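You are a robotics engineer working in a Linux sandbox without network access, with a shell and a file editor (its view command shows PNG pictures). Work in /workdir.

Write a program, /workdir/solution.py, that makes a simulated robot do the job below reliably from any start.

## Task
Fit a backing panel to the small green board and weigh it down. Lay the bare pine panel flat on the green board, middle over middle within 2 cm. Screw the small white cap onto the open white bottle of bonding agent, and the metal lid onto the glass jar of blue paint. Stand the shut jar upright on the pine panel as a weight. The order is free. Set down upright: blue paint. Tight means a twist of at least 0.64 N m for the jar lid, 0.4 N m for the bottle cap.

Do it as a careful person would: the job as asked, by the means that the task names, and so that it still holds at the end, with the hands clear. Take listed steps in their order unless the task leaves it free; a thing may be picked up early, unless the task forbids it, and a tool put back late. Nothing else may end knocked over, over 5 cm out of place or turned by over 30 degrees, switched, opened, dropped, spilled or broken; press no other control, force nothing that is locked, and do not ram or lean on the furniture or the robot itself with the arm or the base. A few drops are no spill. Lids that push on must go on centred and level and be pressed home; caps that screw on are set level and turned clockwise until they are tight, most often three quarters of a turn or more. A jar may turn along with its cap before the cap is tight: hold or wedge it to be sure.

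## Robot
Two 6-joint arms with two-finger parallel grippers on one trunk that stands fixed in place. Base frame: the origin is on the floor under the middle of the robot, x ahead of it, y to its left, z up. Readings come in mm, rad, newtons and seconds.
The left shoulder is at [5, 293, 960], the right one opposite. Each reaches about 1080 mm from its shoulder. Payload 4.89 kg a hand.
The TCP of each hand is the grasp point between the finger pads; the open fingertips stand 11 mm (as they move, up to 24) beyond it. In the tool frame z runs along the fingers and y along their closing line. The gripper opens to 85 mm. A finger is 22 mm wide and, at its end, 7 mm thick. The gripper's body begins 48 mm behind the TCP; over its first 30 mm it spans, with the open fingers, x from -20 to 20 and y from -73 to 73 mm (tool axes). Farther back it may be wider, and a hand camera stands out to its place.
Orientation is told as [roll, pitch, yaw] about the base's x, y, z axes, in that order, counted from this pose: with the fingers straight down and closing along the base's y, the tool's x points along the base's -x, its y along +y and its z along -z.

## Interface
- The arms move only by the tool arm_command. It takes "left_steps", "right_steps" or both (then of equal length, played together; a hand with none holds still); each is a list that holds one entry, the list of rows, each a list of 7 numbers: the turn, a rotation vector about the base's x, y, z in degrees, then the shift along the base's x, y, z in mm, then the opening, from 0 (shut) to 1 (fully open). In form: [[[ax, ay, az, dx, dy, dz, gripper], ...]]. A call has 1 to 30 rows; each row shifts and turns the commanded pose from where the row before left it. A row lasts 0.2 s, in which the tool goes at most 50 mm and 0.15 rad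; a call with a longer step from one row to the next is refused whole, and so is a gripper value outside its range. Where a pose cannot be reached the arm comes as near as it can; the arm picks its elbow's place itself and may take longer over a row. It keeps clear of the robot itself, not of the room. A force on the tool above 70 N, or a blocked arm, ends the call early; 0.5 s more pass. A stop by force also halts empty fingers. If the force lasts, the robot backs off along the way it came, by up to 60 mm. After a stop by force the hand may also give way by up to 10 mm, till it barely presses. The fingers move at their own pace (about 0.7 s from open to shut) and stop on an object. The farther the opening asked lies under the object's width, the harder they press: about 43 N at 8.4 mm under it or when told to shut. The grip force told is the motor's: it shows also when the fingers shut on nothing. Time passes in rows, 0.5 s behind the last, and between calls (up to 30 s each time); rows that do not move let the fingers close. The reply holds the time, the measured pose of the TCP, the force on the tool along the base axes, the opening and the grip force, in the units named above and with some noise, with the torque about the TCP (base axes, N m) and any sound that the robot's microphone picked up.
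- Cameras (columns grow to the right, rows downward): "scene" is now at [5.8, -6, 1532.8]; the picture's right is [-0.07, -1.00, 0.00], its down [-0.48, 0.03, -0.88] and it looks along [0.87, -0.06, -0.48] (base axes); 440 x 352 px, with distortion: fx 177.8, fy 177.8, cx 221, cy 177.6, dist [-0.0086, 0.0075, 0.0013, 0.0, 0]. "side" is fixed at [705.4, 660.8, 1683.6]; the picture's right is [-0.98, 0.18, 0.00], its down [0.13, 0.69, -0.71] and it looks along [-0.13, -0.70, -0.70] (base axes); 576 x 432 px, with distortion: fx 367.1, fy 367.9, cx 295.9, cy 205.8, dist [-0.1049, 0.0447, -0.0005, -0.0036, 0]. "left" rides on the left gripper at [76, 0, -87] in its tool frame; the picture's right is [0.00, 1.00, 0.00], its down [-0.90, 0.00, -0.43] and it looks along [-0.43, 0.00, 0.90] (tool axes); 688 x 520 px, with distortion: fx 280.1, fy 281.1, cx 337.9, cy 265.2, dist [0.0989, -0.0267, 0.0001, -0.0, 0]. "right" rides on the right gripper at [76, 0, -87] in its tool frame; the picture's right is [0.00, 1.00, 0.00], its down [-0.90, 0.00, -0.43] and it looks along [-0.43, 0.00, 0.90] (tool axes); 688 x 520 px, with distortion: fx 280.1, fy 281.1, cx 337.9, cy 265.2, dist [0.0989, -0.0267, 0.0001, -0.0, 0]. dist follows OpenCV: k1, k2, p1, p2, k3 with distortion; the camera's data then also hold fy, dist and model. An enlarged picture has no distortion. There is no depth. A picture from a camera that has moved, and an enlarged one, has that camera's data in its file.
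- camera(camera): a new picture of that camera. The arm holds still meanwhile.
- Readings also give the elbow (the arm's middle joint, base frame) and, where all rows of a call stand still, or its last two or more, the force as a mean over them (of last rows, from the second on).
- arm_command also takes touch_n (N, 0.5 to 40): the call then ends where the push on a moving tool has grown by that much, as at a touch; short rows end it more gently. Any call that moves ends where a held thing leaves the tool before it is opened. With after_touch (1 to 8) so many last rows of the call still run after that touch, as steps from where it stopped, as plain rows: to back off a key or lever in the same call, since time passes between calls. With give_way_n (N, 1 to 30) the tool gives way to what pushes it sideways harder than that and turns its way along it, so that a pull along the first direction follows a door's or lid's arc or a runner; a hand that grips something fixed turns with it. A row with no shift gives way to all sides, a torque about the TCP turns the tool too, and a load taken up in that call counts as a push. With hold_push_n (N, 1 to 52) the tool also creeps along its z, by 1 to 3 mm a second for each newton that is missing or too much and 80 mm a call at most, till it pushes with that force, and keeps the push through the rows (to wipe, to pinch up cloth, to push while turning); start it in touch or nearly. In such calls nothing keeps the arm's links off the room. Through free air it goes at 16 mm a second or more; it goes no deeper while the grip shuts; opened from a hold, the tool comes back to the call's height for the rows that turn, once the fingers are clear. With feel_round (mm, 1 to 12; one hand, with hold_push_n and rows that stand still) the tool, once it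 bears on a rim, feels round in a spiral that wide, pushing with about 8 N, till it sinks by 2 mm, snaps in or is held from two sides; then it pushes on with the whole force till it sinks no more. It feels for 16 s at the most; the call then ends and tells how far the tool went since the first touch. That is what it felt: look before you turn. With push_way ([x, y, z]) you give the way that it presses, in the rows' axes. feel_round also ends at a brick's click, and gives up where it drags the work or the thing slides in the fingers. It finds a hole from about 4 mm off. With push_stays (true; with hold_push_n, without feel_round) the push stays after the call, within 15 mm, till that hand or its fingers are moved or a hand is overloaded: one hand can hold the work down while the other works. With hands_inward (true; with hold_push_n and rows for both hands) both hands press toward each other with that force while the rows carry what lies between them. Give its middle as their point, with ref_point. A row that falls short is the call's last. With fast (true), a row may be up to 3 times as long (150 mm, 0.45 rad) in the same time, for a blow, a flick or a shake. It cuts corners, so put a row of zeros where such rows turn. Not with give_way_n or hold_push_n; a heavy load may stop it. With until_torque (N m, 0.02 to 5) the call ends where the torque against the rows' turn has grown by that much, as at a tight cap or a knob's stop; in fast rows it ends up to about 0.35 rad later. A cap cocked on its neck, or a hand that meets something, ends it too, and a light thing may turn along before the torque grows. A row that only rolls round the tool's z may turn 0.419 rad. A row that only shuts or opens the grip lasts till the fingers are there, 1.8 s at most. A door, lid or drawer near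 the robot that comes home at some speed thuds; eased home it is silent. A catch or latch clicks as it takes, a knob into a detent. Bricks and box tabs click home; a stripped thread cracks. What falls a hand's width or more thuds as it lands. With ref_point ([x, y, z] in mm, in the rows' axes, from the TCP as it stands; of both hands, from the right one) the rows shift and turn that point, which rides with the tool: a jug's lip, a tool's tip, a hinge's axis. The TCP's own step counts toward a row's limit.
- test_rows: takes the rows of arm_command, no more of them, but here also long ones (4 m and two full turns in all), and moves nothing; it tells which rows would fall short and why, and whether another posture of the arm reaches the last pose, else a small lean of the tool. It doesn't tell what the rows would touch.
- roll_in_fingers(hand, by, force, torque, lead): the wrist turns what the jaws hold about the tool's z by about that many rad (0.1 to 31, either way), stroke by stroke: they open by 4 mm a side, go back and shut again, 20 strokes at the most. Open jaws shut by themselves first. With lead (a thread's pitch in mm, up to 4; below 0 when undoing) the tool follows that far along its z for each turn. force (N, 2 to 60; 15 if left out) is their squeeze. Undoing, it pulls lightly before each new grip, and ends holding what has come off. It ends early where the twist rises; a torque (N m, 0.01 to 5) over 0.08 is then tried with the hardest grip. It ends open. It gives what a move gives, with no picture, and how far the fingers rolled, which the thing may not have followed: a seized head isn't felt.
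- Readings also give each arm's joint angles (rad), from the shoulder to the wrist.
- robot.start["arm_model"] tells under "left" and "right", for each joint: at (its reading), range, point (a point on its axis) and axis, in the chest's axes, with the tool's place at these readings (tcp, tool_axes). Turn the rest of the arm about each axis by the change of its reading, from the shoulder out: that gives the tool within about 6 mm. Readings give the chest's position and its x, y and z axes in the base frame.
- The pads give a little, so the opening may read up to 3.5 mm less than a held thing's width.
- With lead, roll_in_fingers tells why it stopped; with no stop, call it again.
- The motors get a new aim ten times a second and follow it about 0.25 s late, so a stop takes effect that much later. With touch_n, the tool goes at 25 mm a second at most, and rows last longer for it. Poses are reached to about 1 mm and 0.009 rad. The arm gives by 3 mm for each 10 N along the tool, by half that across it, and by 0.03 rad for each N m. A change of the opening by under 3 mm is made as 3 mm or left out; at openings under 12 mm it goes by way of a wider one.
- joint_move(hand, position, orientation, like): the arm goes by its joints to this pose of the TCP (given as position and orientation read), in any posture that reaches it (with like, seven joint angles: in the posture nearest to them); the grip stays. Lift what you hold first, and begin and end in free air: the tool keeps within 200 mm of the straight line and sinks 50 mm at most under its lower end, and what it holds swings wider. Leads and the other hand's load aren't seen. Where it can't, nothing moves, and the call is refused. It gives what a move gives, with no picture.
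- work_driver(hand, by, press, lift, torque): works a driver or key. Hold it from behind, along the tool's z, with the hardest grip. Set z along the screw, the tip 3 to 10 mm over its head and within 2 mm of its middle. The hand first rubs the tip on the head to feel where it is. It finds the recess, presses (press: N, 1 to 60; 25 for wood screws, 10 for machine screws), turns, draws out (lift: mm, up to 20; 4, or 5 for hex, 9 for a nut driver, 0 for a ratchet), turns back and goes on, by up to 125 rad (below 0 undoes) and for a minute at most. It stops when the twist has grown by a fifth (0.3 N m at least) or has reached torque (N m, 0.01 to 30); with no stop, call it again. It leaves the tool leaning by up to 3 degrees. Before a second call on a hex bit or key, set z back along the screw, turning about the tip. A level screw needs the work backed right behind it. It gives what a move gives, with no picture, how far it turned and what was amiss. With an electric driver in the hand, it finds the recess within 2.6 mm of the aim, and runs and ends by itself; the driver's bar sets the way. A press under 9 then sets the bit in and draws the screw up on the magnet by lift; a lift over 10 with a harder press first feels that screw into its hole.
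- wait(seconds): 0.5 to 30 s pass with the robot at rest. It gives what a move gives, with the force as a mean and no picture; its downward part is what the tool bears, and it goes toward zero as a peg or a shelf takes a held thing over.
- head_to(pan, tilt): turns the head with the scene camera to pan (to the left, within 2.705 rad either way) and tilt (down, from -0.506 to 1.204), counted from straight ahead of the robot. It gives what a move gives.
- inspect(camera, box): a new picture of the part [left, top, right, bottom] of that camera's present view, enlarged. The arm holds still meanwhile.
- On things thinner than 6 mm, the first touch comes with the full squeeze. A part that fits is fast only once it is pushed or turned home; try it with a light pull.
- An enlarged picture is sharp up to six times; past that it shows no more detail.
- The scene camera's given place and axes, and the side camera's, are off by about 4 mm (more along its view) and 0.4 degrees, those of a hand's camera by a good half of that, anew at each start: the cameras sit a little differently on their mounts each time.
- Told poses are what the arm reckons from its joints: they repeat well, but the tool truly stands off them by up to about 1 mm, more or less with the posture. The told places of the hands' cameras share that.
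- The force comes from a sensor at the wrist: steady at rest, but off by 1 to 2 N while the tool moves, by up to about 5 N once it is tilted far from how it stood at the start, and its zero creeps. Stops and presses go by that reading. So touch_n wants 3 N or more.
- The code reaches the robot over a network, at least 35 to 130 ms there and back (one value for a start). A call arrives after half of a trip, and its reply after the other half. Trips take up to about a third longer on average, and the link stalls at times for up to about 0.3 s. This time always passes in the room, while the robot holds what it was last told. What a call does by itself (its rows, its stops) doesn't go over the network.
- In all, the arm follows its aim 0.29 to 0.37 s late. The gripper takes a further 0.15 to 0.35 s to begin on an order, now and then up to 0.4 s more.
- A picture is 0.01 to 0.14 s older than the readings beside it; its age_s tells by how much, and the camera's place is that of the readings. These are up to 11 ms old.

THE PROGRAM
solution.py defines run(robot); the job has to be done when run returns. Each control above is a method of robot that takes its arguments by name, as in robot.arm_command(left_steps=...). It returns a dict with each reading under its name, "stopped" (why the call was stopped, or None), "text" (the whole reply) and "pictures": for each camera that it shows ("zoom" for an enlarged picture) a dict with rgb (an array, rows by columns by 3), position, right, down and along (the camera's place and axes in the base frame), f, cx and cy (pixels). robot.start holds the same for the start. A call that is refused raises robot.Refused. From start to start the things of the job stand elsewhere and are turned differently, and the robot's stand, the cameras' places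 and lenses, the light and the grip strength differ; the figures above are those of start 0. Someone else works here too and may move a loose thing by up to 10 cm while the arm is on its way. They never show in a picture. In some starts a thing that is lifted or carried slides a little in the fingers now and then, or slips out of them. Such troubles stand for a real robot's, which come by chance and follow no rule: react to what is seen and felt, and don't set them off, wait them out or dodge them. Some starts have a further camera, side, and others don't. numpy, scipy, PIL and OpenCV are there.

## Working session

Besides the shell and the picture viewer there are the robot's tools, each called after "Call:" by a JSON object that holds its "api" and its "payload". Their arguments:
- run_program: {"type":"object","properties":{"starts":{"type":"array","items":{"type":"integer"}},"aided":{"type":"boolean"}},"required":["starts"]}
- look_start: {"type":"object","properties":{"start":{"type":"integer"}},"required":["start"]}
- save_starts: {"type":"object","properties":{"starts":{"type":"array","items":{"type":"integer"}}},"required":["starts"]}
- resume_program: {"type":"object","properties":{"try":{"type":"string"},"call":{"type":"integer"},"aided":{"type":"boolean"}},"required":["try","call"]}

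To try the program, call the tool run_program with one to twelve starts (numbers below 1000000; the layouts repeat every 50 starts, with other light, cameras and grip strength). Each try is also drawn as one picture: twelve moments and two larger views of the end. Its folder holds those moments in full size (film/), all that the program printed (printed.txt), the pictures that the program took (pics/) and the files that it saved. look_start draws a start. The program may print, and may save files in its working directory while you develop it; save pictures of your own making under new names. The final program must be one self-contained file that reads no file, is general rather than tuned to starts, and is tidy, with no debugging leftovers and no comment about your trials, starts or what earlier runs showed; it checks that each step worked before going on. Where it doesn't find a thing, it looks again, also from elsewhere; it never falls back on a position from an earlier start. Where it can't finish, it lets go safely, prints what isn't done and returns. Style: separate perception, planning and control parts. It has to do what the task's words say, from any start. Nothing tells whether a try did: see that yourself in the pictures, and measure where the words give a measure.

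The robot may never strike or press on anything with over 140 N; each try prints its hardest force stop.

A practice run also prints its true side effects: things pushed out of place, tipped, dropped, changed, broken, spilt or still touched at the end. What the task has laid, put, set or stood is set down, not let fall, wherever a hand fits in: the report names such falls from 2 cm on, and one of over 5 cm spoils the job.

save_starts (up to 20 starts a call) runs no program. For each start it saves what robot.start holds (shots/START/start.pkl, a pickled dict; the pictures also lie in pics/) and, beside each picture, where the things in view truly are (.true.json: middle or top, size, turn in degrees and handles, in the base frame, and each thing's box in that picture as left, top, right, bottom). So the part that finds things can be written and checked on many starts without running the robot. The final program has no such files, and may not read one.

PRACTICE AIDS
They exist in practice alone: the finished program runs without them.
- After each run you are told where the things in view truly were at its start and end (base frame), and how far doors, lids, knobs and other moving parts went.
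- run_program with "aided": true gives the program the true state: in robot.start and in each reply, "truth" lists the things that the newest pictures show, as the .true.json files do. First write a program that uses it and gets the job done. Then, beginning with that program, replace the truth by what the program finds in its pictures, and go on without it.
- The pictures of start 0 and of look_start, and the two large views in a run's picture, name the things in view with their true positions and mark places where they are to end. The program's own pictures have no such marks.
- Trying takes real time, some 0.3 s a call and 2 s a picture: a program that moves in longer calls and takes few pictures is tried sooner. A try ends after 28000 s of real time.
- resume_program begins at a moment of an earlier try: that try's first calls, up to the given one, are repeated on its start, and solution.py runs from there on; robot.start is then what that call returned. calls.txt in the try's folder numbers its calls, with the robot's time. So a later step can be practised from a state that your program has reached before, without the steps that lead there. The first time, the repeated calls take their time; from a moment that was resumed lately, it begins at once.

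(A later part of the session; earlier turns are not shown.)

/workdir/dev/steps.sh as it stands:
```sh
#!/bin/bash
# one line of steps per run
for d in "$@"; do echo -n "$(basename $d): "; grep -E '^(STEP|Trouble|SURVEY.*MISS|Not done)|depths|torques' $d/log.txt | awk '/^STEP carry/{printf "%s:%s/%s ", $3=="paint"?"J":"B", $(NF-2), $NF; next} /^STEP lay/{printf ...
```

Call:
{"api": "run_program", "payload": {"starts": [178,251,301,57,58,60,61,62,63,70], "aided": true}}

```text
start 178: the program ran to its end; ended at 766 s after 360 calls; force stops 0; side effects: none; picture: runs/031_start178/film.png
truly, at the start (base frame, mm): pine sample board middle [670.0, -200.0, 994.0], turned 180.0 degrees; green sample board middle [743.0, 268.0, 919.0], turned -91.0 degrees; spare bonding agent bottle middle [725.0, 71.0, 976.0], turned -102.0 degrees; blue paint jar middle [900.0, 34.0, 961.0], turned -31.0 degrees; jar lid middle [630.0, 200.0, 917.0], turned 180.0 degrees; bottle cap middle [650.0, 0.0, 918.0], turned 180.0 degrees; wax polish tin middle [670.0, -200.0, 945.0], turned 180.0 degrees
truly, at the end (base frame, mm): pine sample board middle [750.0, 210.0, 938.0], turned 90.0 degrees; green sample board middle [751.0, 207.0, 919.0], turned -90.0 degrees; spare bonding agent bottle middle [725.0, 72.0, 976.0], turned -95.0 degrees; blue paint jar middle [751.0, 210.0, 999.0], turned -34.0 degrees; sponge middle [658.0, 470.0, 926.0]; wax polish tin lid middle [670.0, -200.0, 983.0], turned 180.0 degrees
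truly, parts that move: desk fan vanes turns from 0 (shut) to 180 (open) degrees: 0 at the start, 0 to 0 on the way, 0 at the end; desk fan speed dial turns from 0 (shut) to 120 (open) degrees: 0 at the start, 0 to 0 on the way, 0 at the end; top right counter drawer slides from 0 (shut) to 475 (open) mm: 0 at the start, 0 to 0 on the way, 0 at the end; cleaner spray bottle trigger turns from 0 (shut) to 20 (open) degrees: -0 at the start, -0 to -0 on the way, -0 at the end; second right counter drawer slides from 0 (shut) to 475 (open) mm: 0 at the start, 0 to 0 on the way, 0 at the end; left counter cupboard door turns from 0 (shut) to 94 (open) degrees: 0 at the start, 0 to 0 on the way, 0 at the end
Trouble: the green board has been moved
The job is done.
END t 765.8 cpu 91

start 251: the program ran to its end; ended at 573 s after 267 calls; force stops 0; side effects: none; picture: runs/031_start251/film.png
truly, at the start (base frame, mm): pine sample board middle [670.0, -200.0, 994.0], turned 180.0 degrees; green sample board middle [685.0, 314.0, 919.0], turned 175.0 degrees; spare bonding agent bottle middle [813.0, -233.0, 976.0], turned -32.0 degrees; blue paint jar middle [799.0, 75.0, 961.0], turned -32.0 degrees; wax polish tin middle [670.0, -200.0, 945.0], turned 180.0 degrees; bottle cap middle [650.0, 0.0, 918.0], turned 180.0 degrees; desk fan vanes middle [858.0, -514.0, 1175.0], turned to 0.0 degrees (shut 0.0, open 180.0)
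truly, at the end (base frame, mm): pine sample board middle [623.0, 344.0, 938.0], turned 174.0 degrees; green sample board middle [623.0, 344.0, 919.0], turned 174.0 degrees; spare bonding agent bottle middle [814.0, -234.0, 976.0], turned -34.0 degrees; blue paint jar middle [624.0, 343.0, 999.0], turned -34.0 degrees; jar lid middle [624.0, 343.0, 1047.0], turned -81.0 degrees; sponge middle [658.0, 470.0, 926.0]; wax polish tin lid middle [670.0, -200.0, 983.0], turned 180.0 degrees
truly, parts that move: desk fan vanes turns from 0 (shut) to 180 (open) degrees: 0 at the start, 0 to 0 on the way, 0 at the end; desk fan speed dial turns from 0 (shut) to 120 (open) degrees: 0 at the start, 0 to 0 on the way, 0 at the end; top right counter drawer slides from 0 (shut) to 475 (open) mm: 0 at the start, 0 to 0 on the way, 0 at the end; cleaner spray bottle trigger turns from 0 (shut) to 20 (open) degrees: -0 at the start, -0 to -0 on the way, -0 at the end; second right counter drawer slides from 0 (shut) to 475 (open) mm: 0 at the start, 0 to 0 on the way, 0 at the end; left counter cupboard door turns from 0 (shut) to 94 (open) degrees: 0 at the start, 0 to 0 on the way, 0 at the end
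Trouble: stopped in row 10 (left hand): the held thing left the tool; the commanded pose is now the measured one
The job is done.
END t 573.5 cpu 71

start 301: the program ran to its end; ended at 561 s after 266 calls; force stops 0; side effects: none; picture: runs/031_start301/film.png
truly, at the start (base frame, mm): pine sample board middle [670.0, -200.0, 994.0], turned 180.0 degrees; green sample board middle [685.0, 314.0, 919.0], turned 175.0 degrees; spare bonding agent bottle middle [813.0, -233.0, 976.0], turned -32.0 degrees; blue paint jar middle [799.0, 75.0, 961.0], turned -32.0 degrees; wax polish tin middle [670.0, -200.0, 945.0], turned 180.0 degrees; jar lid middle [630.0, 200.0, 917.0], turned 180.0 degrees
truly, at the end (base frame, mm): pine sample board middle [686.0, 311.0, 938.0], turned 175.0 degrees; green sample board middle [685.0, 314.0, 919.0], turned 175.0 degrees; spare bonding agent bottle middle [813.0, -234.0, 976.0], turned -34.0 degrees; blue paint jar middle [687.0, 311.0, 999.0], turned -34.0 degrees; jar lid middle [687.0, 311.0, 1047.0], turned -83.0 degrees; sponge middle [658.0, 470.0, 926.0]; wax polish tin lid middle [670.0, -200.0, 983.0], turned 180.0 degrees
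truly, parts that move: desk fan vanes turns from 0 (shut) to 180 (open) degrees: 0 at the start, 0 to 0 on the way, 0 at the end; desk fan speed dial turns from 0 (shut) to 120 (open) degrees: 0 at the start, 0 to 0 on the way, 0 at the end; top right counter drawer slides from 0 (shut) to 475 (open) mm: 0 at the start, 0 to 0 on the way, 0 at the end; cleaner spray bottle trigger turns from 0 (shut) to 20 (open) degrees: -0 at the start, -0 to -0 on the way, -0 at the end; second right counter drawer slides from 0 (shut) to 475 (open) mm: 0 at the start, 0 to 0 on the way, 0 at the end; left counter cupboard door turns from 0 (shut) to 94 (open) degrees: 0 at the start, 0 to 0 on the way, 0 at the end
Trouble: stopped in row 10 (left hand): the held thing left the tool; the commanded pose is now the measured one
The job is done.
END t 561.0 cpu 71

start 57: the program ran to its end; ended at 1177 s after 550 calls; force stops 0; side effects: none; picture: runs/031_start57/film.png
truly, at the start (base frame, mm): pine sample board middle [670.0, -300.0, 994.0], turned 180.0 degrees; green sample board middle [698.0, 242.0, 919.0], turned -8.0 degrees; spare bonding agent bottle middle [708.0, -12.0, 976.0], turned -120.0 degrees; blue paint jar middle [928.0, 5.0, 961.0], turned -30.0 degrees; jar lid middle [630.0, 100.0, 917.0], turned 180.0 degrees; bottle cap middle [650.0, -100.0, 918.0], turned 180.0 degrees; wax polish tin middle [670.0, -300.0, 945.0], turned 180.0 degrees; sponge middle [658.0, 370.0, 926.0]
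truly, at the end (base frame, mm): pine sample board middle [699.0, 244.0, 938.0], turned 173.0 degrees; green sample board middle [698.0, 242.0, 919.0], turned -8.0 degrees; spare bonding agent bottle middle [708.0, -12.0, 976.0], turned -120.0 degrees; blue paint jar middle [700.0, 245.0, 999.0], turned -31.0 degrees; wax polish tin lid middle [670.0, -300.0, 983.0], turned 180.0 degrees; jar lid middle [700.0, 245.0, 1047.0], turned -81.0 degrees; sponge middle [658.0, 374.0, 926.0]; wax polish tin middle [670.0, -300.0, 945.0], turned 180.0 degrees
truly, parts that move: desk fan vanes turns from 0 (shut) to 180 (open) degrees: 0 at the start, 0 to 0 on the way, 0 at the end; desk fan speed dial turns from 0 (shut) to 120 (open) degrees: 0 at the start, 0 to 0 on the way, 0 at the end; cleaner spray bottle trigger turns from 0 (shut) to 20 (open) degrees: -0 at the start, -0 to -0 on the way, -0 at the end; top right counter drawer slides from 0 (shut) to 475 (open) mm: 0 at the start, 0 to 0 on the way, 0 at the end; second right counter drawer slides from 0 (shut) to 475 (open) mm: 0 at the start, 0 to 0 on the way, 0 at the end; left counter cupboard door turns from 0 (shut) to 94 (open) degrees: 0 at the start, 0 to 0 on the way, 0 at the end
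The job is done.
END t 1177.0 cpu 231

start 58: the program ran to its end; ended at 513 s after 241 calls; force stops 0; side effects: none; picture: runs/031_start58/film.png
truly, at the start (base frame, mm): pine sample board middle [670.0, -250.0, 994.0], turned 180.0 degrees; green sample board middle [638.0, 264.0, 919.0], turned -177.0 degrees; spare bonding agent bottle middle [960.0, -157.0, 976.0], turned -46.0 degrees; blue paint jar middle [860.0, 145.0, 961.0], turned -78.0 degrees; wax polish tin middle [670.0, -250.0, 945.0], turned 180.0 degrees; bottle cap middle [650.0, -50.0, 918.0], turned 180.0 degrees
truly, at the end (base frame, mm): pine sample board middle [639.0, 264.0, 938.0], turned -177.0 degrees; green sample board middle [638.0, 264.0, 919.0], turned -177.0 degrees; spare bonding agent bottle middle [962.0, -158.0, 976.0], turned -45.0 degrees; blue paint jar middle [639.0, 264.0, 999.0], turned -77.0 degrees; jar lid middle [640.0, 264.0, 1047.0], turned -80.0 degrees; sponge middle [658.0, 420.0, 926.0]; wax polish tin lid middle [670.0, -250.0, 983.0], turned 180.0 degrees; wax polish tin middle [670.0, -250.0, 945.0], turned 180.0 degrees
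truly, parts that move: desk fan vanes turns from 0 (shut) to 180 (open) degrees: 0 at the start, 0 to 0 on the way, 0 at the end; desk fan speed dial turns from 0 (shut) to 120 (open) degrees: 0 at the start, 0 to 0 on the way, 0 at the end; cleaner spray bottle trigger turns from 0 (shut) to 20 (open) degrees: -0 at the start, -0 to -0 on the way, -0 at the end; top right counter drawer slides from 0 (shut) to 475 (open) mm: 0 at the start, 0 to 0 on the way, 0 at the end; second right counter drawer slides from 0 (shut) to 475 (open) mm: 0 at the start, 0 to 0 on the way, 0 at the end; left counter cupboard door turns from 0 (shut) to 94 (open) degrees: 0 at the start, 0 to 0 on the way, 0 at the end
The job is done.
END t 513.4 cpu 64

start 60: the program ran to its end; ended at 524 s after 241 calls; force stops 0; side effects: none; picture: runs/031_start60/film.png
truly, at the start (base frame, mm): pine sample board middle [670.0, -250.0, 994.0], turned 180.0 degrees; green sample board middle [666.0, 276.0, 919.0], turned 3.0 degrees; spare bonding agent bottle middle [955.0, -147.0, 976.0], turned -147.0 degrees; blue paint jar middle [783.0, 117.0, 961.0], turned 170.0 degrees; wax polish tin middle [670.0, -250.0, 945.0], turned 180.0 degrees
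truly, at the end (base frame, mm): pine sample board middle [666.0, 278.0, 938.0], turned -177.0 degrees; green sample board middle [666.0, 276.0, 919.0], turned 3.0 degrees; spare bonding agent bottle middle [955.0, -147.0, 976.0], turned -155.0 degrees; blue paint jar middle [667.0, 278.0, 999.0], turned 169.0 degrees; jar lid middle [667.0, 278.0, 1047.0], turned -80.0 degrees; sponge middle [658.0, 420.0, 926.0]; wax polish tin lid middle [670.0, -250.0, 983.0], turned 180.0 degrees; wax polish tin middle [670.0, -250.0, 945.0], turned 180.0 degrees
truly, parts that move: desk fan vanes turns from 0 (shut) to 180 (open) degrees: 0 at the start, 0 to 0 on the way, 0 at the end; desk fan speed dial turns from 0 (shut) to 120 (open) degrees: 0 at the start, 0 to 0 on the way, 0 at the end; cleaner spray bottle trigger turns from 0 (shut) to 20 (open) degrees: -0 at the start, -0 to -0 on the way, -0 at the end; top right counter drawer slides from 0 (shut) to 475 (open) mm: 0 at the start, 0 to 0 on the way, 0 at the end; second right counter drawer slides from 0 (shut) to 475 (open) mm: 0 at the start, 0 to 0 on the way, 0 at the end; left counter cupboard door turns from 0 (shut) to 94 (open) degrees: 0 at the start, 0 to 0 on the way, 0 at the end
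The job is done.
END t 524.4 cpu 68

start 61: the program ran to its end; ended at 532 s after 243 calls; force stops 0; side effects: none; picture: runs/031_start61/film.png
truly, at the start (base frame, mm): pine sample board middle [670.0, -200.0, 994.0], turned 180.0 degrees; green sample board middle [650.0, 350.0, 919.0], turned -180.0 degrees; spare bonding agent bottle middle [609.0, -99.0, 976.0], turned 60.0 degrees; blue paint jar middle [919.0, 110.0, 961.0], turned -64.0 degrees
truly, at the end (base frame, mm): pine sample board middle [651.0, 348.0, 938.0], turned -180.0 degrees; green sample board middle [650.0, 350.0, 919.0], turned -180.0 degrees; spare bonding agent bottle middle [610.0, -100.0, 976.0], turned 60.0 degrees; blue paint jar middle [652.0, 349.0, 999.0], turned -64.0 degrees; jar lid middle [652.0, 349.0, 1047.0], turned -81.0 degrees; sponge middle [658.0, 470.0, 926.0]; wax polish tin lid middle [670.0, -200.0, 983.0], turned 180.0 degrees; bottle cap middle [610.0, -100.0, 1040.0], turned 101.0 degrees
truly, parts that move: desk fan vanes turns from 0 (shut) to 180 (open) degrees: 0 at the start, 0 to 0 on the way, 0 at the end; desk fan speed dial turns from 0 (shut) to 120 (open) degrees: 0 at the start, 0 to 0 on the way, 0 at the end; top right counter drawer slides from 0 (shut) to 475 (open) mm: 0 at the start, 0 to 0 on the way, 0 at the end; cleaner spray bottle trigger turns from 0 (shut) to 20 (open) degrees: -0 at the start, -0 to -0 on the way, -0 at the end; second right counter drawer slides from 0 (shut) to 475 (open) mm: 0 at the start, 0 to 0 on the way, 0 at the end; left counter cupboard door turns from 0 (shut) to 94 (open) degrees: 0 at the start, 0 to 0 on the way, 0 at the end
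The job is done.
END t 532.3 cpu 61

start 62: the program ran to its end; ended at 568 s after 236 calls; force stops 0; side effects: none; picture: runs/031_start62/film.png
truly, at the start (base frame, mm): pine sample board middle [670.0, -200.0, 994.0], turned 180.0 degrees; green sample board middle [692.0, 319.0, 919.0], turned -1.0 degrees; spare bonding agent bottle middle [635.0, 71.0, 976.0], turned 56.0 degrees; blue paint jar middle [874.0, -101.0, 961.0], turned 41.0 degrees; jar lid middle [630.0, 200.0, 917.0], turned 180.0 degrees; wax polish tin middle [670.0, -200.0, 945.0], turned 180.0 degrees; bottle cap middle [650.0, 0.0, 918.0], turned 180.0 degrees
truly, at the end (base frame, mm): pine sample board middle [694.0, 319.0, 938.0], turned 178.0 degrees; green sample board middle [692.0, 319.0, 919.0], turned -1.0 degrees; spare bonding agent bottle middle [635.0, 70.0, 976.0], turned 55.0 degrees; blue paint jar middle [696.0, 318.0, 999.0], turned 41.0 degrees; jar lid middle [696.0, 318.0, 1047.0], turned -79.0 degrees; sponge middle [658.0, 470.0, 926.0]; wax polish tin lid middle [670.0, -200.0, 983.0], turned 180.0 degrees
truly, parts that move: desk fan vanes turns from 0 (shut) to 180 (open) degrees: 0 at the start, 0 to 0 on the way, 0 at the end; desk fan speed dial turns from 0 (shut) to 120 (open) degrees: 0 at the start, 0 to 0 on the way, 0 at the end; top right counter drawer slides from 0 (shut) to 475 (open) mm: 0 at the start, 0 to 0 on the way, 0 at the end; cleaner spray bottle trigger turns from 0 (shut) to 20 (open) degrees: -0 at the start, -0 to -0 on the way, -0 at the end; second right counter drawer slides from 0 (shut) to 475 (open) mm: 0 at the start, 0 to 0 on the way, 0 at the end; left counter cupboard door turns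 from 0 (shut) to 94 (open) degrees: 0 at the start, 0 to 0 on the way, 0 at the end
The job is done.
END t 568.1 cpu 64

start 63: the program ran to its end; ended at 512 s after 235 calls; force stops 0; side effects: none; picture: runs/031_start63/film.png
truly, at the start (base frame, mm): pine sample board middle [670.0, -300.0, 994.0], turned 180.0 degrees; green sample board middle [650.0, 250.0, 919.0], turned 180.0 degrees; spare bonding agent bottle middle [815.0, -391.0, 976.0], turned 81.0 degrees; blue paint jar middle [837.0, 18.0, 961.0], turned -41.0 degrees; wax polish tin middle [670.0, -300.0, 945.0], turned 180.0 degrees; bottle cap middle [650.0, -100.0, 918.0], turned 180.0 degrees; jar lid middle [630.0, 100.0, 917.0], turned 180.0 degrees
truly, at the end (base frame, mm): pine sample board middle [650.0, 247.0, 938.0], turned -180.0 degrees; green sample board middle [650.0, 250.0, 919.0], turned 180.0 degrees; spare bonding agent bottle middle [816.0, -391.0, 976.0], turned 81.0 degrees; blue paint jar middle [651.0, 246.0, 999.0], turned -42.0 degrees; jar lid middle [651.0, 246.0, 1047.0], turned -81.0 degrees; wax polish tin lid middle [670.0, -300.0, 983.0], turned 180.0 degrees; sponge middle [658.0, 370.0, 926.0]; wax polish tin middle [670.0, -300.0, 945.0], turned 180.0 degrees
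truly, parts that move: desk fan vanes turns from 0 (shut) to 180 (open) degrees: 0 at the start, 0 to 0 on the way, 0 at the end; desk fan speed dial turns from 0 (shut) to 120 (open) degrees: 0 at the start, 0 to 0 on the way, 0 at the end; cleaner spray bottle trigger turns from 0 (shut) to 20 (open) degrees: -0 at the start, -0 to -0 on the way, -0 at the end; top right counter drawer slides from 0 (shut) to 475 (open) mm: 0 at the start, 0 to 0 on the way, 0 at the end; second right counter drawer slides from 0 (shut) to 475 (open) mm: 0 at the start, 0 to 0 on the way, 0 at the end; left counter cupboard door turns from 0 (shut) to 94 (open) degrees: 0 at the start, 0 to 0 on the way, 0 at the end
The job is done.
END t 511.9 cpu 64

start 70: the program ran to its end; ended at 540 s after 243 calls; force stops 0; side effects: none; picture: runs/031_start70/film.png
truly, at the start (base frame, mm): pine sample board middle [670.0, -250.0, 994.0], turned 180.0 degrees; green sample board middle [702.0, 301.0, 919.0], turned -180.0 degrees; spare bonding agent bottle middle [682.0, -124.0, 976.0], turned -32.0 degrees; blue paint jar middle [941.0, 74.0, 961.0], turned -149.0 degrees
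truly, at the end (base frame, mm): pine sample board middle [702.0, 300.0, 938.0], turned -180.0 degrees; green sample board middle [702.0, 301.0, 919.0], turned -180.0 degrees; spare bonding agent bottle middle [683.0, -123.0, 976.0], turned -34.0 degrees; blue paint jar middle [704.0, 300.0, 999.0], turned -151.0 degrees; jar lid middle [704.0, 300.0, 1047.0], turned -81.0 degrees; sponge middle [658.0, 423.0, 926.0]; wax polish tin lid middle [670.0, -250.0, 983.0], turned 180.0 degrees; wax polish tin middle [670.0, -250.0, 945.0], turned 180.0 degrees
truly, parts that move: desk fan vanes turns from 0 (shut) to 180 (open) degrees: 0 at the start, 0 to 0 on the way, 0 at the end; desk fan speed dial turns from 0 (shut) to 120 (open) degrees: 0 at the start, 0 to 0 on the way, 0 at the end; cleaner spray bottle trigger turns from 0 (shut) to 20 (open) degrees: -0 at the start, -0 to -0 on the way, -0 at the end; top right counter drawer slides from 0 (shut) to 475 (open) mm: 0 at the start, 0 to 0 on the way, 0 at the end; second right counter drawer slides from 0 (shut) to 475 (open) mm: 0 at the start, 0 to 0 on the way, 0 at the end; left counter cupboard door turns from 0 (shut) to 94 (open) degrees: 0 at the start, 0 to 0 on the way, 0 at the end
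The job is done.
END t 540.1 cpu 64
```

```bash
cd /workdir; rm -rf src_bak3; cp -r src src_bak3; dev/steps.sh runs/031* | cut -c1-330; grep -c leant runs/031*/log.txt | grep -v ':0'; grep STEP runs/031_start57/log.txt | cut -c1-150; grep -h 'refine paint' runs/031*/log.txt | cut -c1-90; cat /tmp/dry1.txt | cut -c1-260
```

```text
031_start178: J:right/30 shut (8.4>11.5 0.98) B:left/15 shut (6.8>11.4 0.6) J:left/15 lay lay <<Trouble: the green board has been moved>> J:left/30 lay J:left/30 B:left/0  feel=0
031_start251: lay J:left/15 <<Trouble: stopped in row 10 (left hand): the held thing left the tool; >> J:left/15 shut (8.4>11.2 0.95) J:left/0 B:right/30 shut (7.2>12.1 0.56) B:right/15  feel=0
031_start301: lay J:left/15 <<Trouble: stopped in row 10 (left hand): the held thing left the tool; >> J:right/15 shut (8.4>12.0 0.9) J:left/0 B:right/30 shut (6.4>11.8 0.57) B:right/15  feel=0
031_start57: lay J:right/30 J:right/0 J:left/0 J:right/0 J:right/0 J:right/0 J:left/0 J:right/0 J:right/0 J:left/0 J:right/0 J:right/0 J:left/0 J:right/0 shut (8.6>11.6 0.96) J:left/0 B:right/15 shut (7.9>12.8 0.57) B:left/0  feel=0
031_start58: lay J:left/30 shut (8.3>11.3 0.9) J:left/0 B:right/45 shut (6.5>11.0 0.59) B:right/30  feel=0
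031_start60: lay J:left/15 shut (8.7>11.6 0.96) J:left/0 B:right/45 shut (6.6>11.2 0.57) B:right/30  feel=1
031_start61: J:left/30 shut (8.4>11.8 0.97) shut (6.5>11.8 0.57) B:right/0 lay J:left/0 B:left/0  feel=0
031_start62: lay J:right/30 shut (8.4>11.3 0.91) J:left/0 B:left/0 shut (6.5>11.1 0.6) B:right/0  feel=0
031_start63: lay J:left/30 shut (8.1>11.0 0.92) J:left/0 B:right/30 shut (6.4>11.2 0.6) B:right/15  feel=0
031_start70: lay J:left/30 shut (8.1>11.1 0.95) J:left/15 B:right/0 shut (6.6>11.2 0.57) B:left/0  feel=0
STEP lay [20. 28.]  0.0 None fan [ 860.54 -652.95  911.45]
STEP carry paint jar [927.91   2.39 911.45] -> [ 609.   -165.    911.45] right lean 30
STEP carry paint jar [ 608.45 -165.71  911.45] -> [ 609.   -165.    911.45] right lean 0
STEP carry paint jar [ 609.94 -164.67  911.45] -> [ 610.5  -165.    911.45] left lean 0
STEP carry paint jar [ 611.02 -164.09  911.45] -> [ 609.   -165.    911.45] right lean 0
STEP carry paint jar [ 609.37 -165.55  911.45] -> [ 609.   -165.    911.45] right lean 0
STEP carry paint jar [ 609.01 -164.83  911.45] -> [ 609.   -165.    911.45] right lean 0
STEP carry paint jar [ 610.31 -165.5   911.45] -> [ 607.5  -165.    911.45] left lean 0
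STEP carry paint jar [ 607.96 -165.19  911.45] -> [ 609.   -165.    911.45] right lean 0
STEP carry paint jar [ 609.57 -165.64  911.45] -> [ 609.   -165.    911.45] right lean 0
STEP carry paint jar [ 609.19 -164.95  911.45] -> [ 609.   -165.    911.45] left lean 0
STEP carry paint jar [ 609.35 -164.48  911.45] -> [ 607.5  -165.    911.45] right lean 0
STEP carry paint jar [ 607.82 -164.9   911.45] -> [ 609.   -165.    911.45] right lean 0
STEP carry paint jar [ 610.29 -165.7   911.45] -> [ 609.   -165.    911.45] left lean 0
STEP carry paint jar [ 608.75 -165.69  911.45] -> [606.   -45.   911.45] right lean 0
STEP shut paint jar
STEP carry paint jar [605.53 -45.19 911.45] -> [699.15 243.62 948.68] left lean 0
STEP carry bottle [708.16 -12.49 911.45] -> [609.    60.   911.45] right lean 15
STEP shut bottle
STEP carry bottle [609.57  61.1  911.45] -> [707.87 -12.33 911.45] left lean 0
  refine paint jar moved [-0.07  0.58  0.  ] err [0.44 0.03 0.36]
  refine paint jar moved [-0.13  0.17  0.  ] err [0.74 0.03 0.66]
  refine paint jar moved [-0.32 -0.12  0.  ] err [-0.37 -0.22  0.66]
  refine paint jar moved [-0.14 -0.03  0.  ] err [ 1.07 -0.14  1.45]
  refine paint jar moved [-0.21  0.05  0.  ] err [-0.02 -0.43  0.22]
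  refine paint jar moved [-0.17 -0.39  0.  ] err [ 0.88 -0.56 -0.62]
  refine paint jar moved [0.25 0.02 0.  ] err [ 0.89 -0.02  0.39]
  refine paint jar moved [ 0.12 -0.73  0.  ] err [ 0.89 -0.21  1.09]
  refine paint jar moved [ 0.39 -0.61  0.  ] err [-0.04 -0.53  0.77]
  refine paint jar moved [-0.32 -0.26  0.  ] err [ 0.75 -0.38  0.8 ]
2 2 [green board [698. 326.]] jar shut tle shut tle lay0 <TIGHT HOME> jar tle   12
20 2 [jar lid [670. 119.]] lay0 <TIGHT HOME> jar shut jar tle shut tle   34
28 2 [paint jar [833.  32.]] jar shut tle shut jar via lay0 jar tle   51
28 3 [green board [751. 204.]] jar shut tle shut jar via lay0 jar tle   16
17 4 [green board [695. 295.]] jar shut tle shut tle lay0 <TIGHT HOME> jar tle   19
21 4 [green board [684. 320.]] lay0 <TIGHT HOME> jar shut jar tle shut tle   16
20 4 [paint jar [898.  24.]] lay0 <TIGHT HOME> jar shut jar tle shut tle   17
28 4 [green board [742. 208.]] jar shut tle shut jar via lay0 jar tle   24
2 5 [green board [672. 336.]] jar shut tle shut tle lay0 <TIGHT HOME> jar tle   27
28 5 [green board [743. 195.]] jar shut tle shut jar via lay0 jar tle   18
2 6 [green board [701. 316.]] jar shut tle shut tle lay0 <TIGHT HOME> jar   19
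9 6 [bottle cap [608. -76.]] lay0 <TIGHT HOME> jar shut jar tle shut tle   8
4 6 [green board [690. 352.]] lay0 <TIGHT HOME> jar shut jar tle shut tle   16
21 6 [green board [717. 331.]] lay0 <TIGHT HOME> jar shut jar tle shut tle   19
28 6 [green board [739. 198.]] jar shut tle shut jar via lay0 jar tle   23
2 7 [green board [670. 339.]] lay0 <TIGHT HOME> jar shut jar tle shut tle   15
20 7 [bottle cap [615. -21.]] lay0 <TIGHT HOME> jar shut jar tle shut tle   9
28 7 [jar lid [646. 268.]] jar shut tle shut jar via lay0 jar tle   14
9 8 [bottle [843. -84.]] lay0 <TIGHT HOME> jar shut jar tle shut tle   9
27 8 [green board [697. 292.]] lay0 <TIGHT HOME> jar shut jar shut   6
28 8 [green board [735. 322.]] jar shut tle shut jar via lay0 <no clear way for the right hand> lay0 <no clear way for the right hand> lay0 <no clear way for the right hand> lay0 <no clear way for the right hand> lay0 <no clear way for the right hand> lay0 <no
28 9 [green board [746. 218.]] jar shut tle shut jar via lay0 jar tle   13
9 10 [jar lid [687. 168.]] lay0 <TIGHT HOME> jar shut jar tle shut tle   10
20 10 [bottle cap [700. -24.]] lay0 <TIGHT HOME> jar shut jar tle shut tle   10
21 10 [green board [695. 347.]] lay0 <TIGHT HOME> jar shut jar tle shut tle   13
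28 10 [paint jar [872. -24.]] jar shut tle shut jar via lay0 jar tle   13
20 11 [paint jar [869.  43.]] lay0 <TIGHT HOME> jar shut jar tle shut tle   9
28 11 [paint jar [940.  84.]] jar shut tle shut jar via lay0 jar tle   14
Counter({'ok': 212, 'odd': 27, 'fail': 1})
```

```bash
cd /workdir; wc -l src/*; cat src/31_steps.py
```

```text
   18 src/00_head.py
  178 src/10_geometry.py
  157 src/15_things.py
  141 src/20_view.py
   83 src/21_calib.py
  205 src/22_find.py
   46 src/23_room.py
  198 src/30_scene.py
  315 src/31_steps.py
  102 src/40_arms.py
  332 src/50_hands.py
  113 src/60_job.py
 1888 total
# ======================================================================================================
# Planning: grips, places and carries for the steps of the job
# ======================================================================================================

LAYING, TIDYING = "lay the panel on the green board", "put the bottle back"
HOLDER, TURNER = "right", "left"
TIGHT_GAP = 4.0
ROLL_END = 2.75
PINCH_TURN = rad(52)    # how far from left and right of each other the hands can stand at the panel
VARIETY = np.random.default_rng(0)


@dataclass(frozen=True)
class Grip:
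    """A hand's pose on a thing, the width it shuts on, and the shift from there to where it waits and looks.

    Where its own camera is too low to judge the distance, the other hand looks instead, from the lookout."""
    hand: str
    pose: Pose
    width: float
    back: np.ndarray
    lookout: Pose = None

    @property
    def opening(self):
        return min(OPEN, self.width + 28)

    @property
    def gentle(self):
        """An opening that holds the thing, yet does not flick it away should it slip."""
        return self.width - 4.5

    def __add__(self, shift):
        return replace(self, pose=self.pose + shift)

    def gap(self, scene):
        return scene.path_gap(self.hand, [self.pose + self.back * share for share in (0, 0.3, 0.6, 1)], self.opening)


@dataclass(frozen=True)
class Carry:
    thing: Thing
    grip: Grip
    goal: np.ndarray
    onto: Thing = None


@dataclass(frozen=True)
class Shutting:
    container: Thing
    closure: Thing
    hold: Grip


@dataclass(frozen=True)
class Laying:
    """The panel is wider than the jaws, so the hands' open fingertips bear on its long sides or on its ends.

    It goes onto the board, this far askew, or only as far as a stopover."""
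    by_ends: bool
    leans: dict
    skew: float = 0.0
    stopover: Thing = None

    @property
    def opening(self):
        return 55.0 if self.by_ends else OPEN

    def frame(self, panel):
        """The pose under the panel's middle whose y axis points to the left hand."""
        return replace(panel, yaw=wrap(panel.yaw + self.by_ends * math.pi / 2, math.pi)).pose

    def panel(self, frame):
        return Thing(PANEL, frame.at, wrap(turn_vector(frame.axes)[2] - self.by_ends * math.pi / 2, math.pi))

    def goals(self, frame, gap):
        """The hands' poses with their fingertips this far from the panel."""
        span = (PANEL.length if self.by_ends else PANEL.width) / 2 + gap
        tips = {hand: tool_pose([0, SIDE[hand] * span, 12], -SIDE[hand] * math.pi / 2, lean)
                for hand, lean in self.leans.items()}
        return {hand: frame.carrying(tip + tip.axes @ [11, 0, -finger_reach(self.opening)]) for hand, tip in tips.items()}

    def gap(self, scene, panel):
        """The least room for the hands as they come down to the panel."""
        around = replace(scene.without(PANEL, BOARD), arms={})
        return min(around.arm_gap(hand, pose + UP * rise, self.opening)
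                   for hand, pose in self.goals(self.frame(panel), 8).items() for rise in (0, 30, 60, 90))


def top_grip(hand, thing, yaw, lean, camera_ahead):
    """A grip on a thing from above, with the pads' lowest corner at the low end of the part that it is carried by."""
    width, low = thing.shape.pinch
    pose = tool_pose(thing.at + UP * (low + 9 * math.cos(lean) + 11 * math.sin(lean)), yaw, lean)
    axes = pose.axes * ([-1, -1, 1] if camera_ahead else 1)
    return Grip(hand, Pose(pose.at - axes[:, 2] * (finger_reach(width) - 9), axes), width, -70 * axes[:, 2])


def side_grip(thing, yaw):
    """A low grip on a container's body from the front; the camera hangs down beyond the counter's edge."""
    pose = tool_pose(thing.at + UP * 44 - heading(yaw) * 3, yaw, rad(78))
    lookout = turner_pose(thing.at + UP * (thing.shape.height + 85), 0.0)
    return Grip(HOLDER, pose, 2 * thing.shape.radius, -80 * heading(yaw), lookout)


def best_first(rated):
    """The choices of (gap, cost, choice) that have room, best first; chance settles near ties, so retries differ."""
    merits = [(gap - cost + VARIETY.uniform(0, 1.5), choice) for gap, cost, choice in rated if gap >= TIGHT_GAP]
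    return [choice for _, choice in sorted(merits, key=lambda each: -each[0])]


def top_grips(scene, thing, goal, hands, leans, roll=0.0):
    """The grips that have room both where a thing stands and where it goes, best with the last joint near roll."""
    scene, rated = scene.without(thing.shape), []
    for hand, lean, yaw, camera_ahead in itertools.product(hands, leans, range(-180, 180, 15), (False, True)):
        grip = top_grip(hand, thing, rad(yaw), rad(lean), camera_ahead)
        there = grip + (goal - thing.at)
        if (lean or not camera_ahead) and arm_follows(hand, line(grip.pose, there.pose, 150)):
            angles = arm_angles(hand, grip.pose)
            strain = 0.5 * abs(angles[5] - roll) + 2 * abs(angles[4] - math.pi / 2) + 8 * max(0.0, 0.8 - angles[2])
            rated.append((min(grip.gap(scene), there.gap(scene)), lean / 15 + 5 * camera_ahead + strain, grip))
    return best_first(rated)


def carry_route(scene, hand, pose, thing, goal):
    """Shifts of a hand that carry a thing from where it is to just above a goal, or None."""
    scene, width = scene.without(thing.shape), thing.shape.pinch[0]
    body = np.concatenate([thing.skin(), pose.to_base(hand_points(width))])
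    shifts = plan_route(scene, hand, body, thing.at, goal, thing.shape.radius)
    return shifts if scene.path_gap(hand, [pose + shift for shift in shifts[::3]], width) > 2 else None


def lowest_carry(scene, thing, goal, grips):
    """The first of these grips with which a thing can be carried low to a goal, or else the least high."""
    best = None
    for grip in grips[:8]:
        shifts = carry_route(scene, grip.hand, grip.pose, thing, goal)
        if shifts is not None:
            excess = shifts[:, 2].max() - max(0.0, goal[2] - thing.at[2])
            if excess < 35:
                return Carry(thing, grip, goal)
            if best is None or excess < best[0] - 10:
                best = (excess, grip)
    if best is None:
        raise NoWay(f"no way to carry the {thing.shape.name}")
    return Carry(thing, best[1], goal)


def plan_carry(scene, thing, goal):
    return lowest_carry(scene, thing, goal, top_grips(scene, thing, goal, HANDS, [0, 15, 30, 45]))


def plan_fetching(scene, closure, container):
    """The turning hand's carry of a cap or lid to above the neck, level and with room to turn clockwise."""
    goal = container.at + UP * (container.shape.height + 16)
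    around = scene.without(*(other.shape for other in scene.others(closure) if other.bears(closure)))
    return lowest_carry(scene, closure, goal, top_grips(around, closure, goal, [TURNER], [0], ROLL_END))


def turner_pose(place, roll):
    """The turning hand, fingers down at a place, with its last joint at this angle."""
    angles = arm_angles(TURNER, tool_pose(place), spare=-1.0)
    if angles is None:
        raise NoWay("the turning hand does not reach the container")
    return tool_pose(place, roll - angles[5])


def plan_hold(scene, container, closure):
    """The holding grip that leaves most room for itself and for the hand that turns: (gap, grip)."""
    scene = scene.without(container.shape, *(other.shape for other in scene.others(container) if container.bears(other)))
    seated = container.at + UP * (container.shape.height - 9 + finger_reach(closure.pinch[0]))
    rated = []
    for yaw in (0, 10, 20, 30) if container.at[0] < scene.edge + 80 else ():
        grip = side_grip(container, rad(yaw))
        gap = grip.gap(scene)
        if gap >= TIGHT_GAP and arm_follows(TURNER, [grip.lookout]):
            sweep = [turner_pose(seated, roll) for roll in np.linspace(-2.8, 2.8, 9)]
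            gap = min(gap, scene.without(closure).path_gap(TURNER, sweep, min(OPEN, closure.pinch[0] + 12)))
            rated.append((gap, abs(yaw - 12) / 5, (gap, grip)))
    for choice in best_first(rated):
        return choice
    raise NoWay(f"no room to hold the {container.shape.name}")


def plan_shutting(scene, shape, closure):
    """Shut a container where it stands if it can be held there, else first carry it to the counter's front edge."""
    container = scene[shape]

    def shutting(there):
        gap, hold = plan_hold(scene, there, closure)
        plan_fetching(scene.with_thing(there).with_arm(Arm(HOLDER, hold.pose, hold.width)), scene[closure], there)
        return Shutting(there, scene[closure], hold)

    with suppress(NoWay):
        return shutting(container)
    rated = []
    for y in np.arange(-240, 241, 15.0):
        there = replace(container, at=np.array([scene.edge + 69, y, scene.level]))
        room = min(scene.room_for(there), 50)
        with suppress(NoWay):
            if room > 12:
                rated.append((plan_hold(scene, there, closure)[0], norm(there.at - container.at) / 100 - room / 5, there))
    for there in best_first(rated)[:5]:
        with suppress(NoWay):
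            shutting(there)
            return plan_carry(scene, container, there.at)
    raise NoWay(f"no place to shut the {shape.name}")


def plan_standing(scene):
    return replace(plan_carry(scene, scene[JAR], scene[PANEL].at + UP * PANEL.height), onto=scene[PANEL])


def plan_return(scene, shape, place):
    """Carry a thing back to the place it was taken from, or as near to that as there is room."""
    thing = scene[shape]
    shifts = [np.zeros(3)] + [25 * heading(rad(angle)) for angle in range(0, 360, 60)]
    rated = [(min(scene.room_for(replace(thing, at=place + shift)), 30), norm(shift) / 5, place + shift) for shift in shifts]
    for goal in best_first(rated)[:4]:
        with suppress(NoWay):
            return plan_carry(scene, thing, goal)
    raise NoWay(f"no way to put the {shape.name} back")


def plan_parking(scene, thing, wanted):
    """A roomy place for a thing that is in the way, such that the wanted step can be planned."""
    places = [np.array([x, y, scene.level]) for x in np.arange(scene.edge + 90, 900, 30) for y in np.arange(-240, 241, 30)]
    rated = [(min(scene.room_for(replace(thing, at=place)), 90), norm(place - thing.at) / 20, place) for place in places]
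    tried = [thing.at]
    for place in best_first(rated):
        if min(norm(place - other) for other in tried) > 70 and len(tried) < 7:
            tried.append(place)
            with suppress(NoWay):
                wanted(scene.with_thing(replace(thing, at=place)))
                return plan_carry(scene, thing, place)
    raise NoWay(f"no place to put the {thing.shape.name} aside")


def laid_on(board, skew=0.0):
    return Thing(PANEL, board.at + UP * BOARD.height, board.yaw + skew)


def panel_route(scene, laying, start, goal, above):
    """The frames of a straight way from the start to this far above the goal, low over what lies between."""
    relief = scene.without(PANEL).relief()
    way = line(*(frame + UP * (scene.level - frame.at[2]) for frame in (start, goal)), 15.0)
    lifts = []
    for frame in way:
        hands = [tool.to_base(hand_points(laying.opening)) for tool in laying.goals(frame, 0).values()]
        lifts.append(needed_lift(relief, scene.level, np.concatenate([laying.panel(frame).skin(), *hands]), np.zeros(2)))
    lifts = np.array(lifts) + 15
    lifts[0] = max(lifts[0], start.at[2] - scene.level + 15)
    lifts[-1] = max(lifts[-1], goal.at[2] - scene.level + above)
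    return [start] + [frame + UP * lift for frame, lift in zip(way, eased(lifts))]


def plan_pinch(scene, start, goal):
    """The edges and the hands' outward leans with which there is room at both places of the panel, or None."""
    def best_lean(by_ends, hand):
        rated = [(min(Laying(by_ends, {hand: rad(lean)}).gap(scene, panel) for panel in (start, goal)),
                  abs(lean - 24) / 2, rad(lean)) for lean in (12, 20, 28, 36)]
        return next(iter(best_first(rated)), None)

    for by_ends in (False, True):
        if all(abs(wrap(panel.yaw + by_ends * math.pi / 2, math.pi)) < PINCH_TURN for panel in (start, goal)):
            leans = {hand: best_lean(by_ends, hand) for hand in HANDS}
            if all(leans.values()):
                return Laying(by_ends, leans)
    return None


def stopovers(scene):
    """Places between the arms where the panel can lie at a slant, to be taken anew by its other edges."""
    places = itertools.product(np.arange(scene.edge + 105, 830, 30), np.arange(-90, 121, 30))
    panels = [Thing(PANEL, np.array([x, y, scene.level]), rad(yaw)) for x, y in places for yaw in (-45, 45)]
    return best_first([(min(scene.room_for(panel), 70) - 30, norm(panel.at[:2] - [scene.edge, 0]) / 20, panel)
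                       for panel in panels])


def plan_laying(scene, may_skew):
    """Lay the panel in line with the board, by way of a stopover if no single pinch does it, or as little askew."""
    panel, board = scene[PANEL], scene[BOARD]
    if any(lower.bears(other) for lower in (panel, board) for other in scene.things.values()
           if isinstance(other.shape, Round)):
        raise NoWay("something stands on the panel or on the board")
    if laying := plan_pinch(scene, panel, laid_on(board)):
        return laying
    for stopover in stopovers(scene)[:10]:
        if plan_pinch(scene, stopover, laid_on(board)) and (laying := plan_pinch(scene, panel, stopover)):
            return replace(laying, stopover=stopover)
    for skew in sorted(np.radians(np.arange(-75, 91, 15)), key=abs) if may_skew else ():
        goal = laid_on(board, skew)
        if scene.without(BOARD).room_for(goal) > 0 and (laying := plan_pinch(scene, panel, goal)):
            return replace(laying, skew=skew)
    raise NoWay("no room to take the panel between the hands")


def plan_next(scene, planners):
    """The first of the named steps that has room or, if none has, a carry that makes room for one: (name, plan)."""
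    reasons = []
    for name, planner in planners.items():
        try:
            return name, planner(scene)
        except NoWay as reason:
            reasons.append(str(reason))
    loose = [thing for thing in scene.things.values()
             if isinstance(thing.shape, Round) and (thing.at[2] < scene.level + 10 or LAYING in planners)]
    for count, (name, planner) in itertools.product((1, 2), planners.items()):
        for first, *later in itertools.permutations(loose, count):
            shapes = [thing.shape for thing in later]
            with suppress(NoWay):
                planner(scene.without(first.shape, *shapes))
                return name, plan_parking(scene, first, lambda then: planner(then.without(*shapes)))
    raise NoWay("; ".join(reasons))
```

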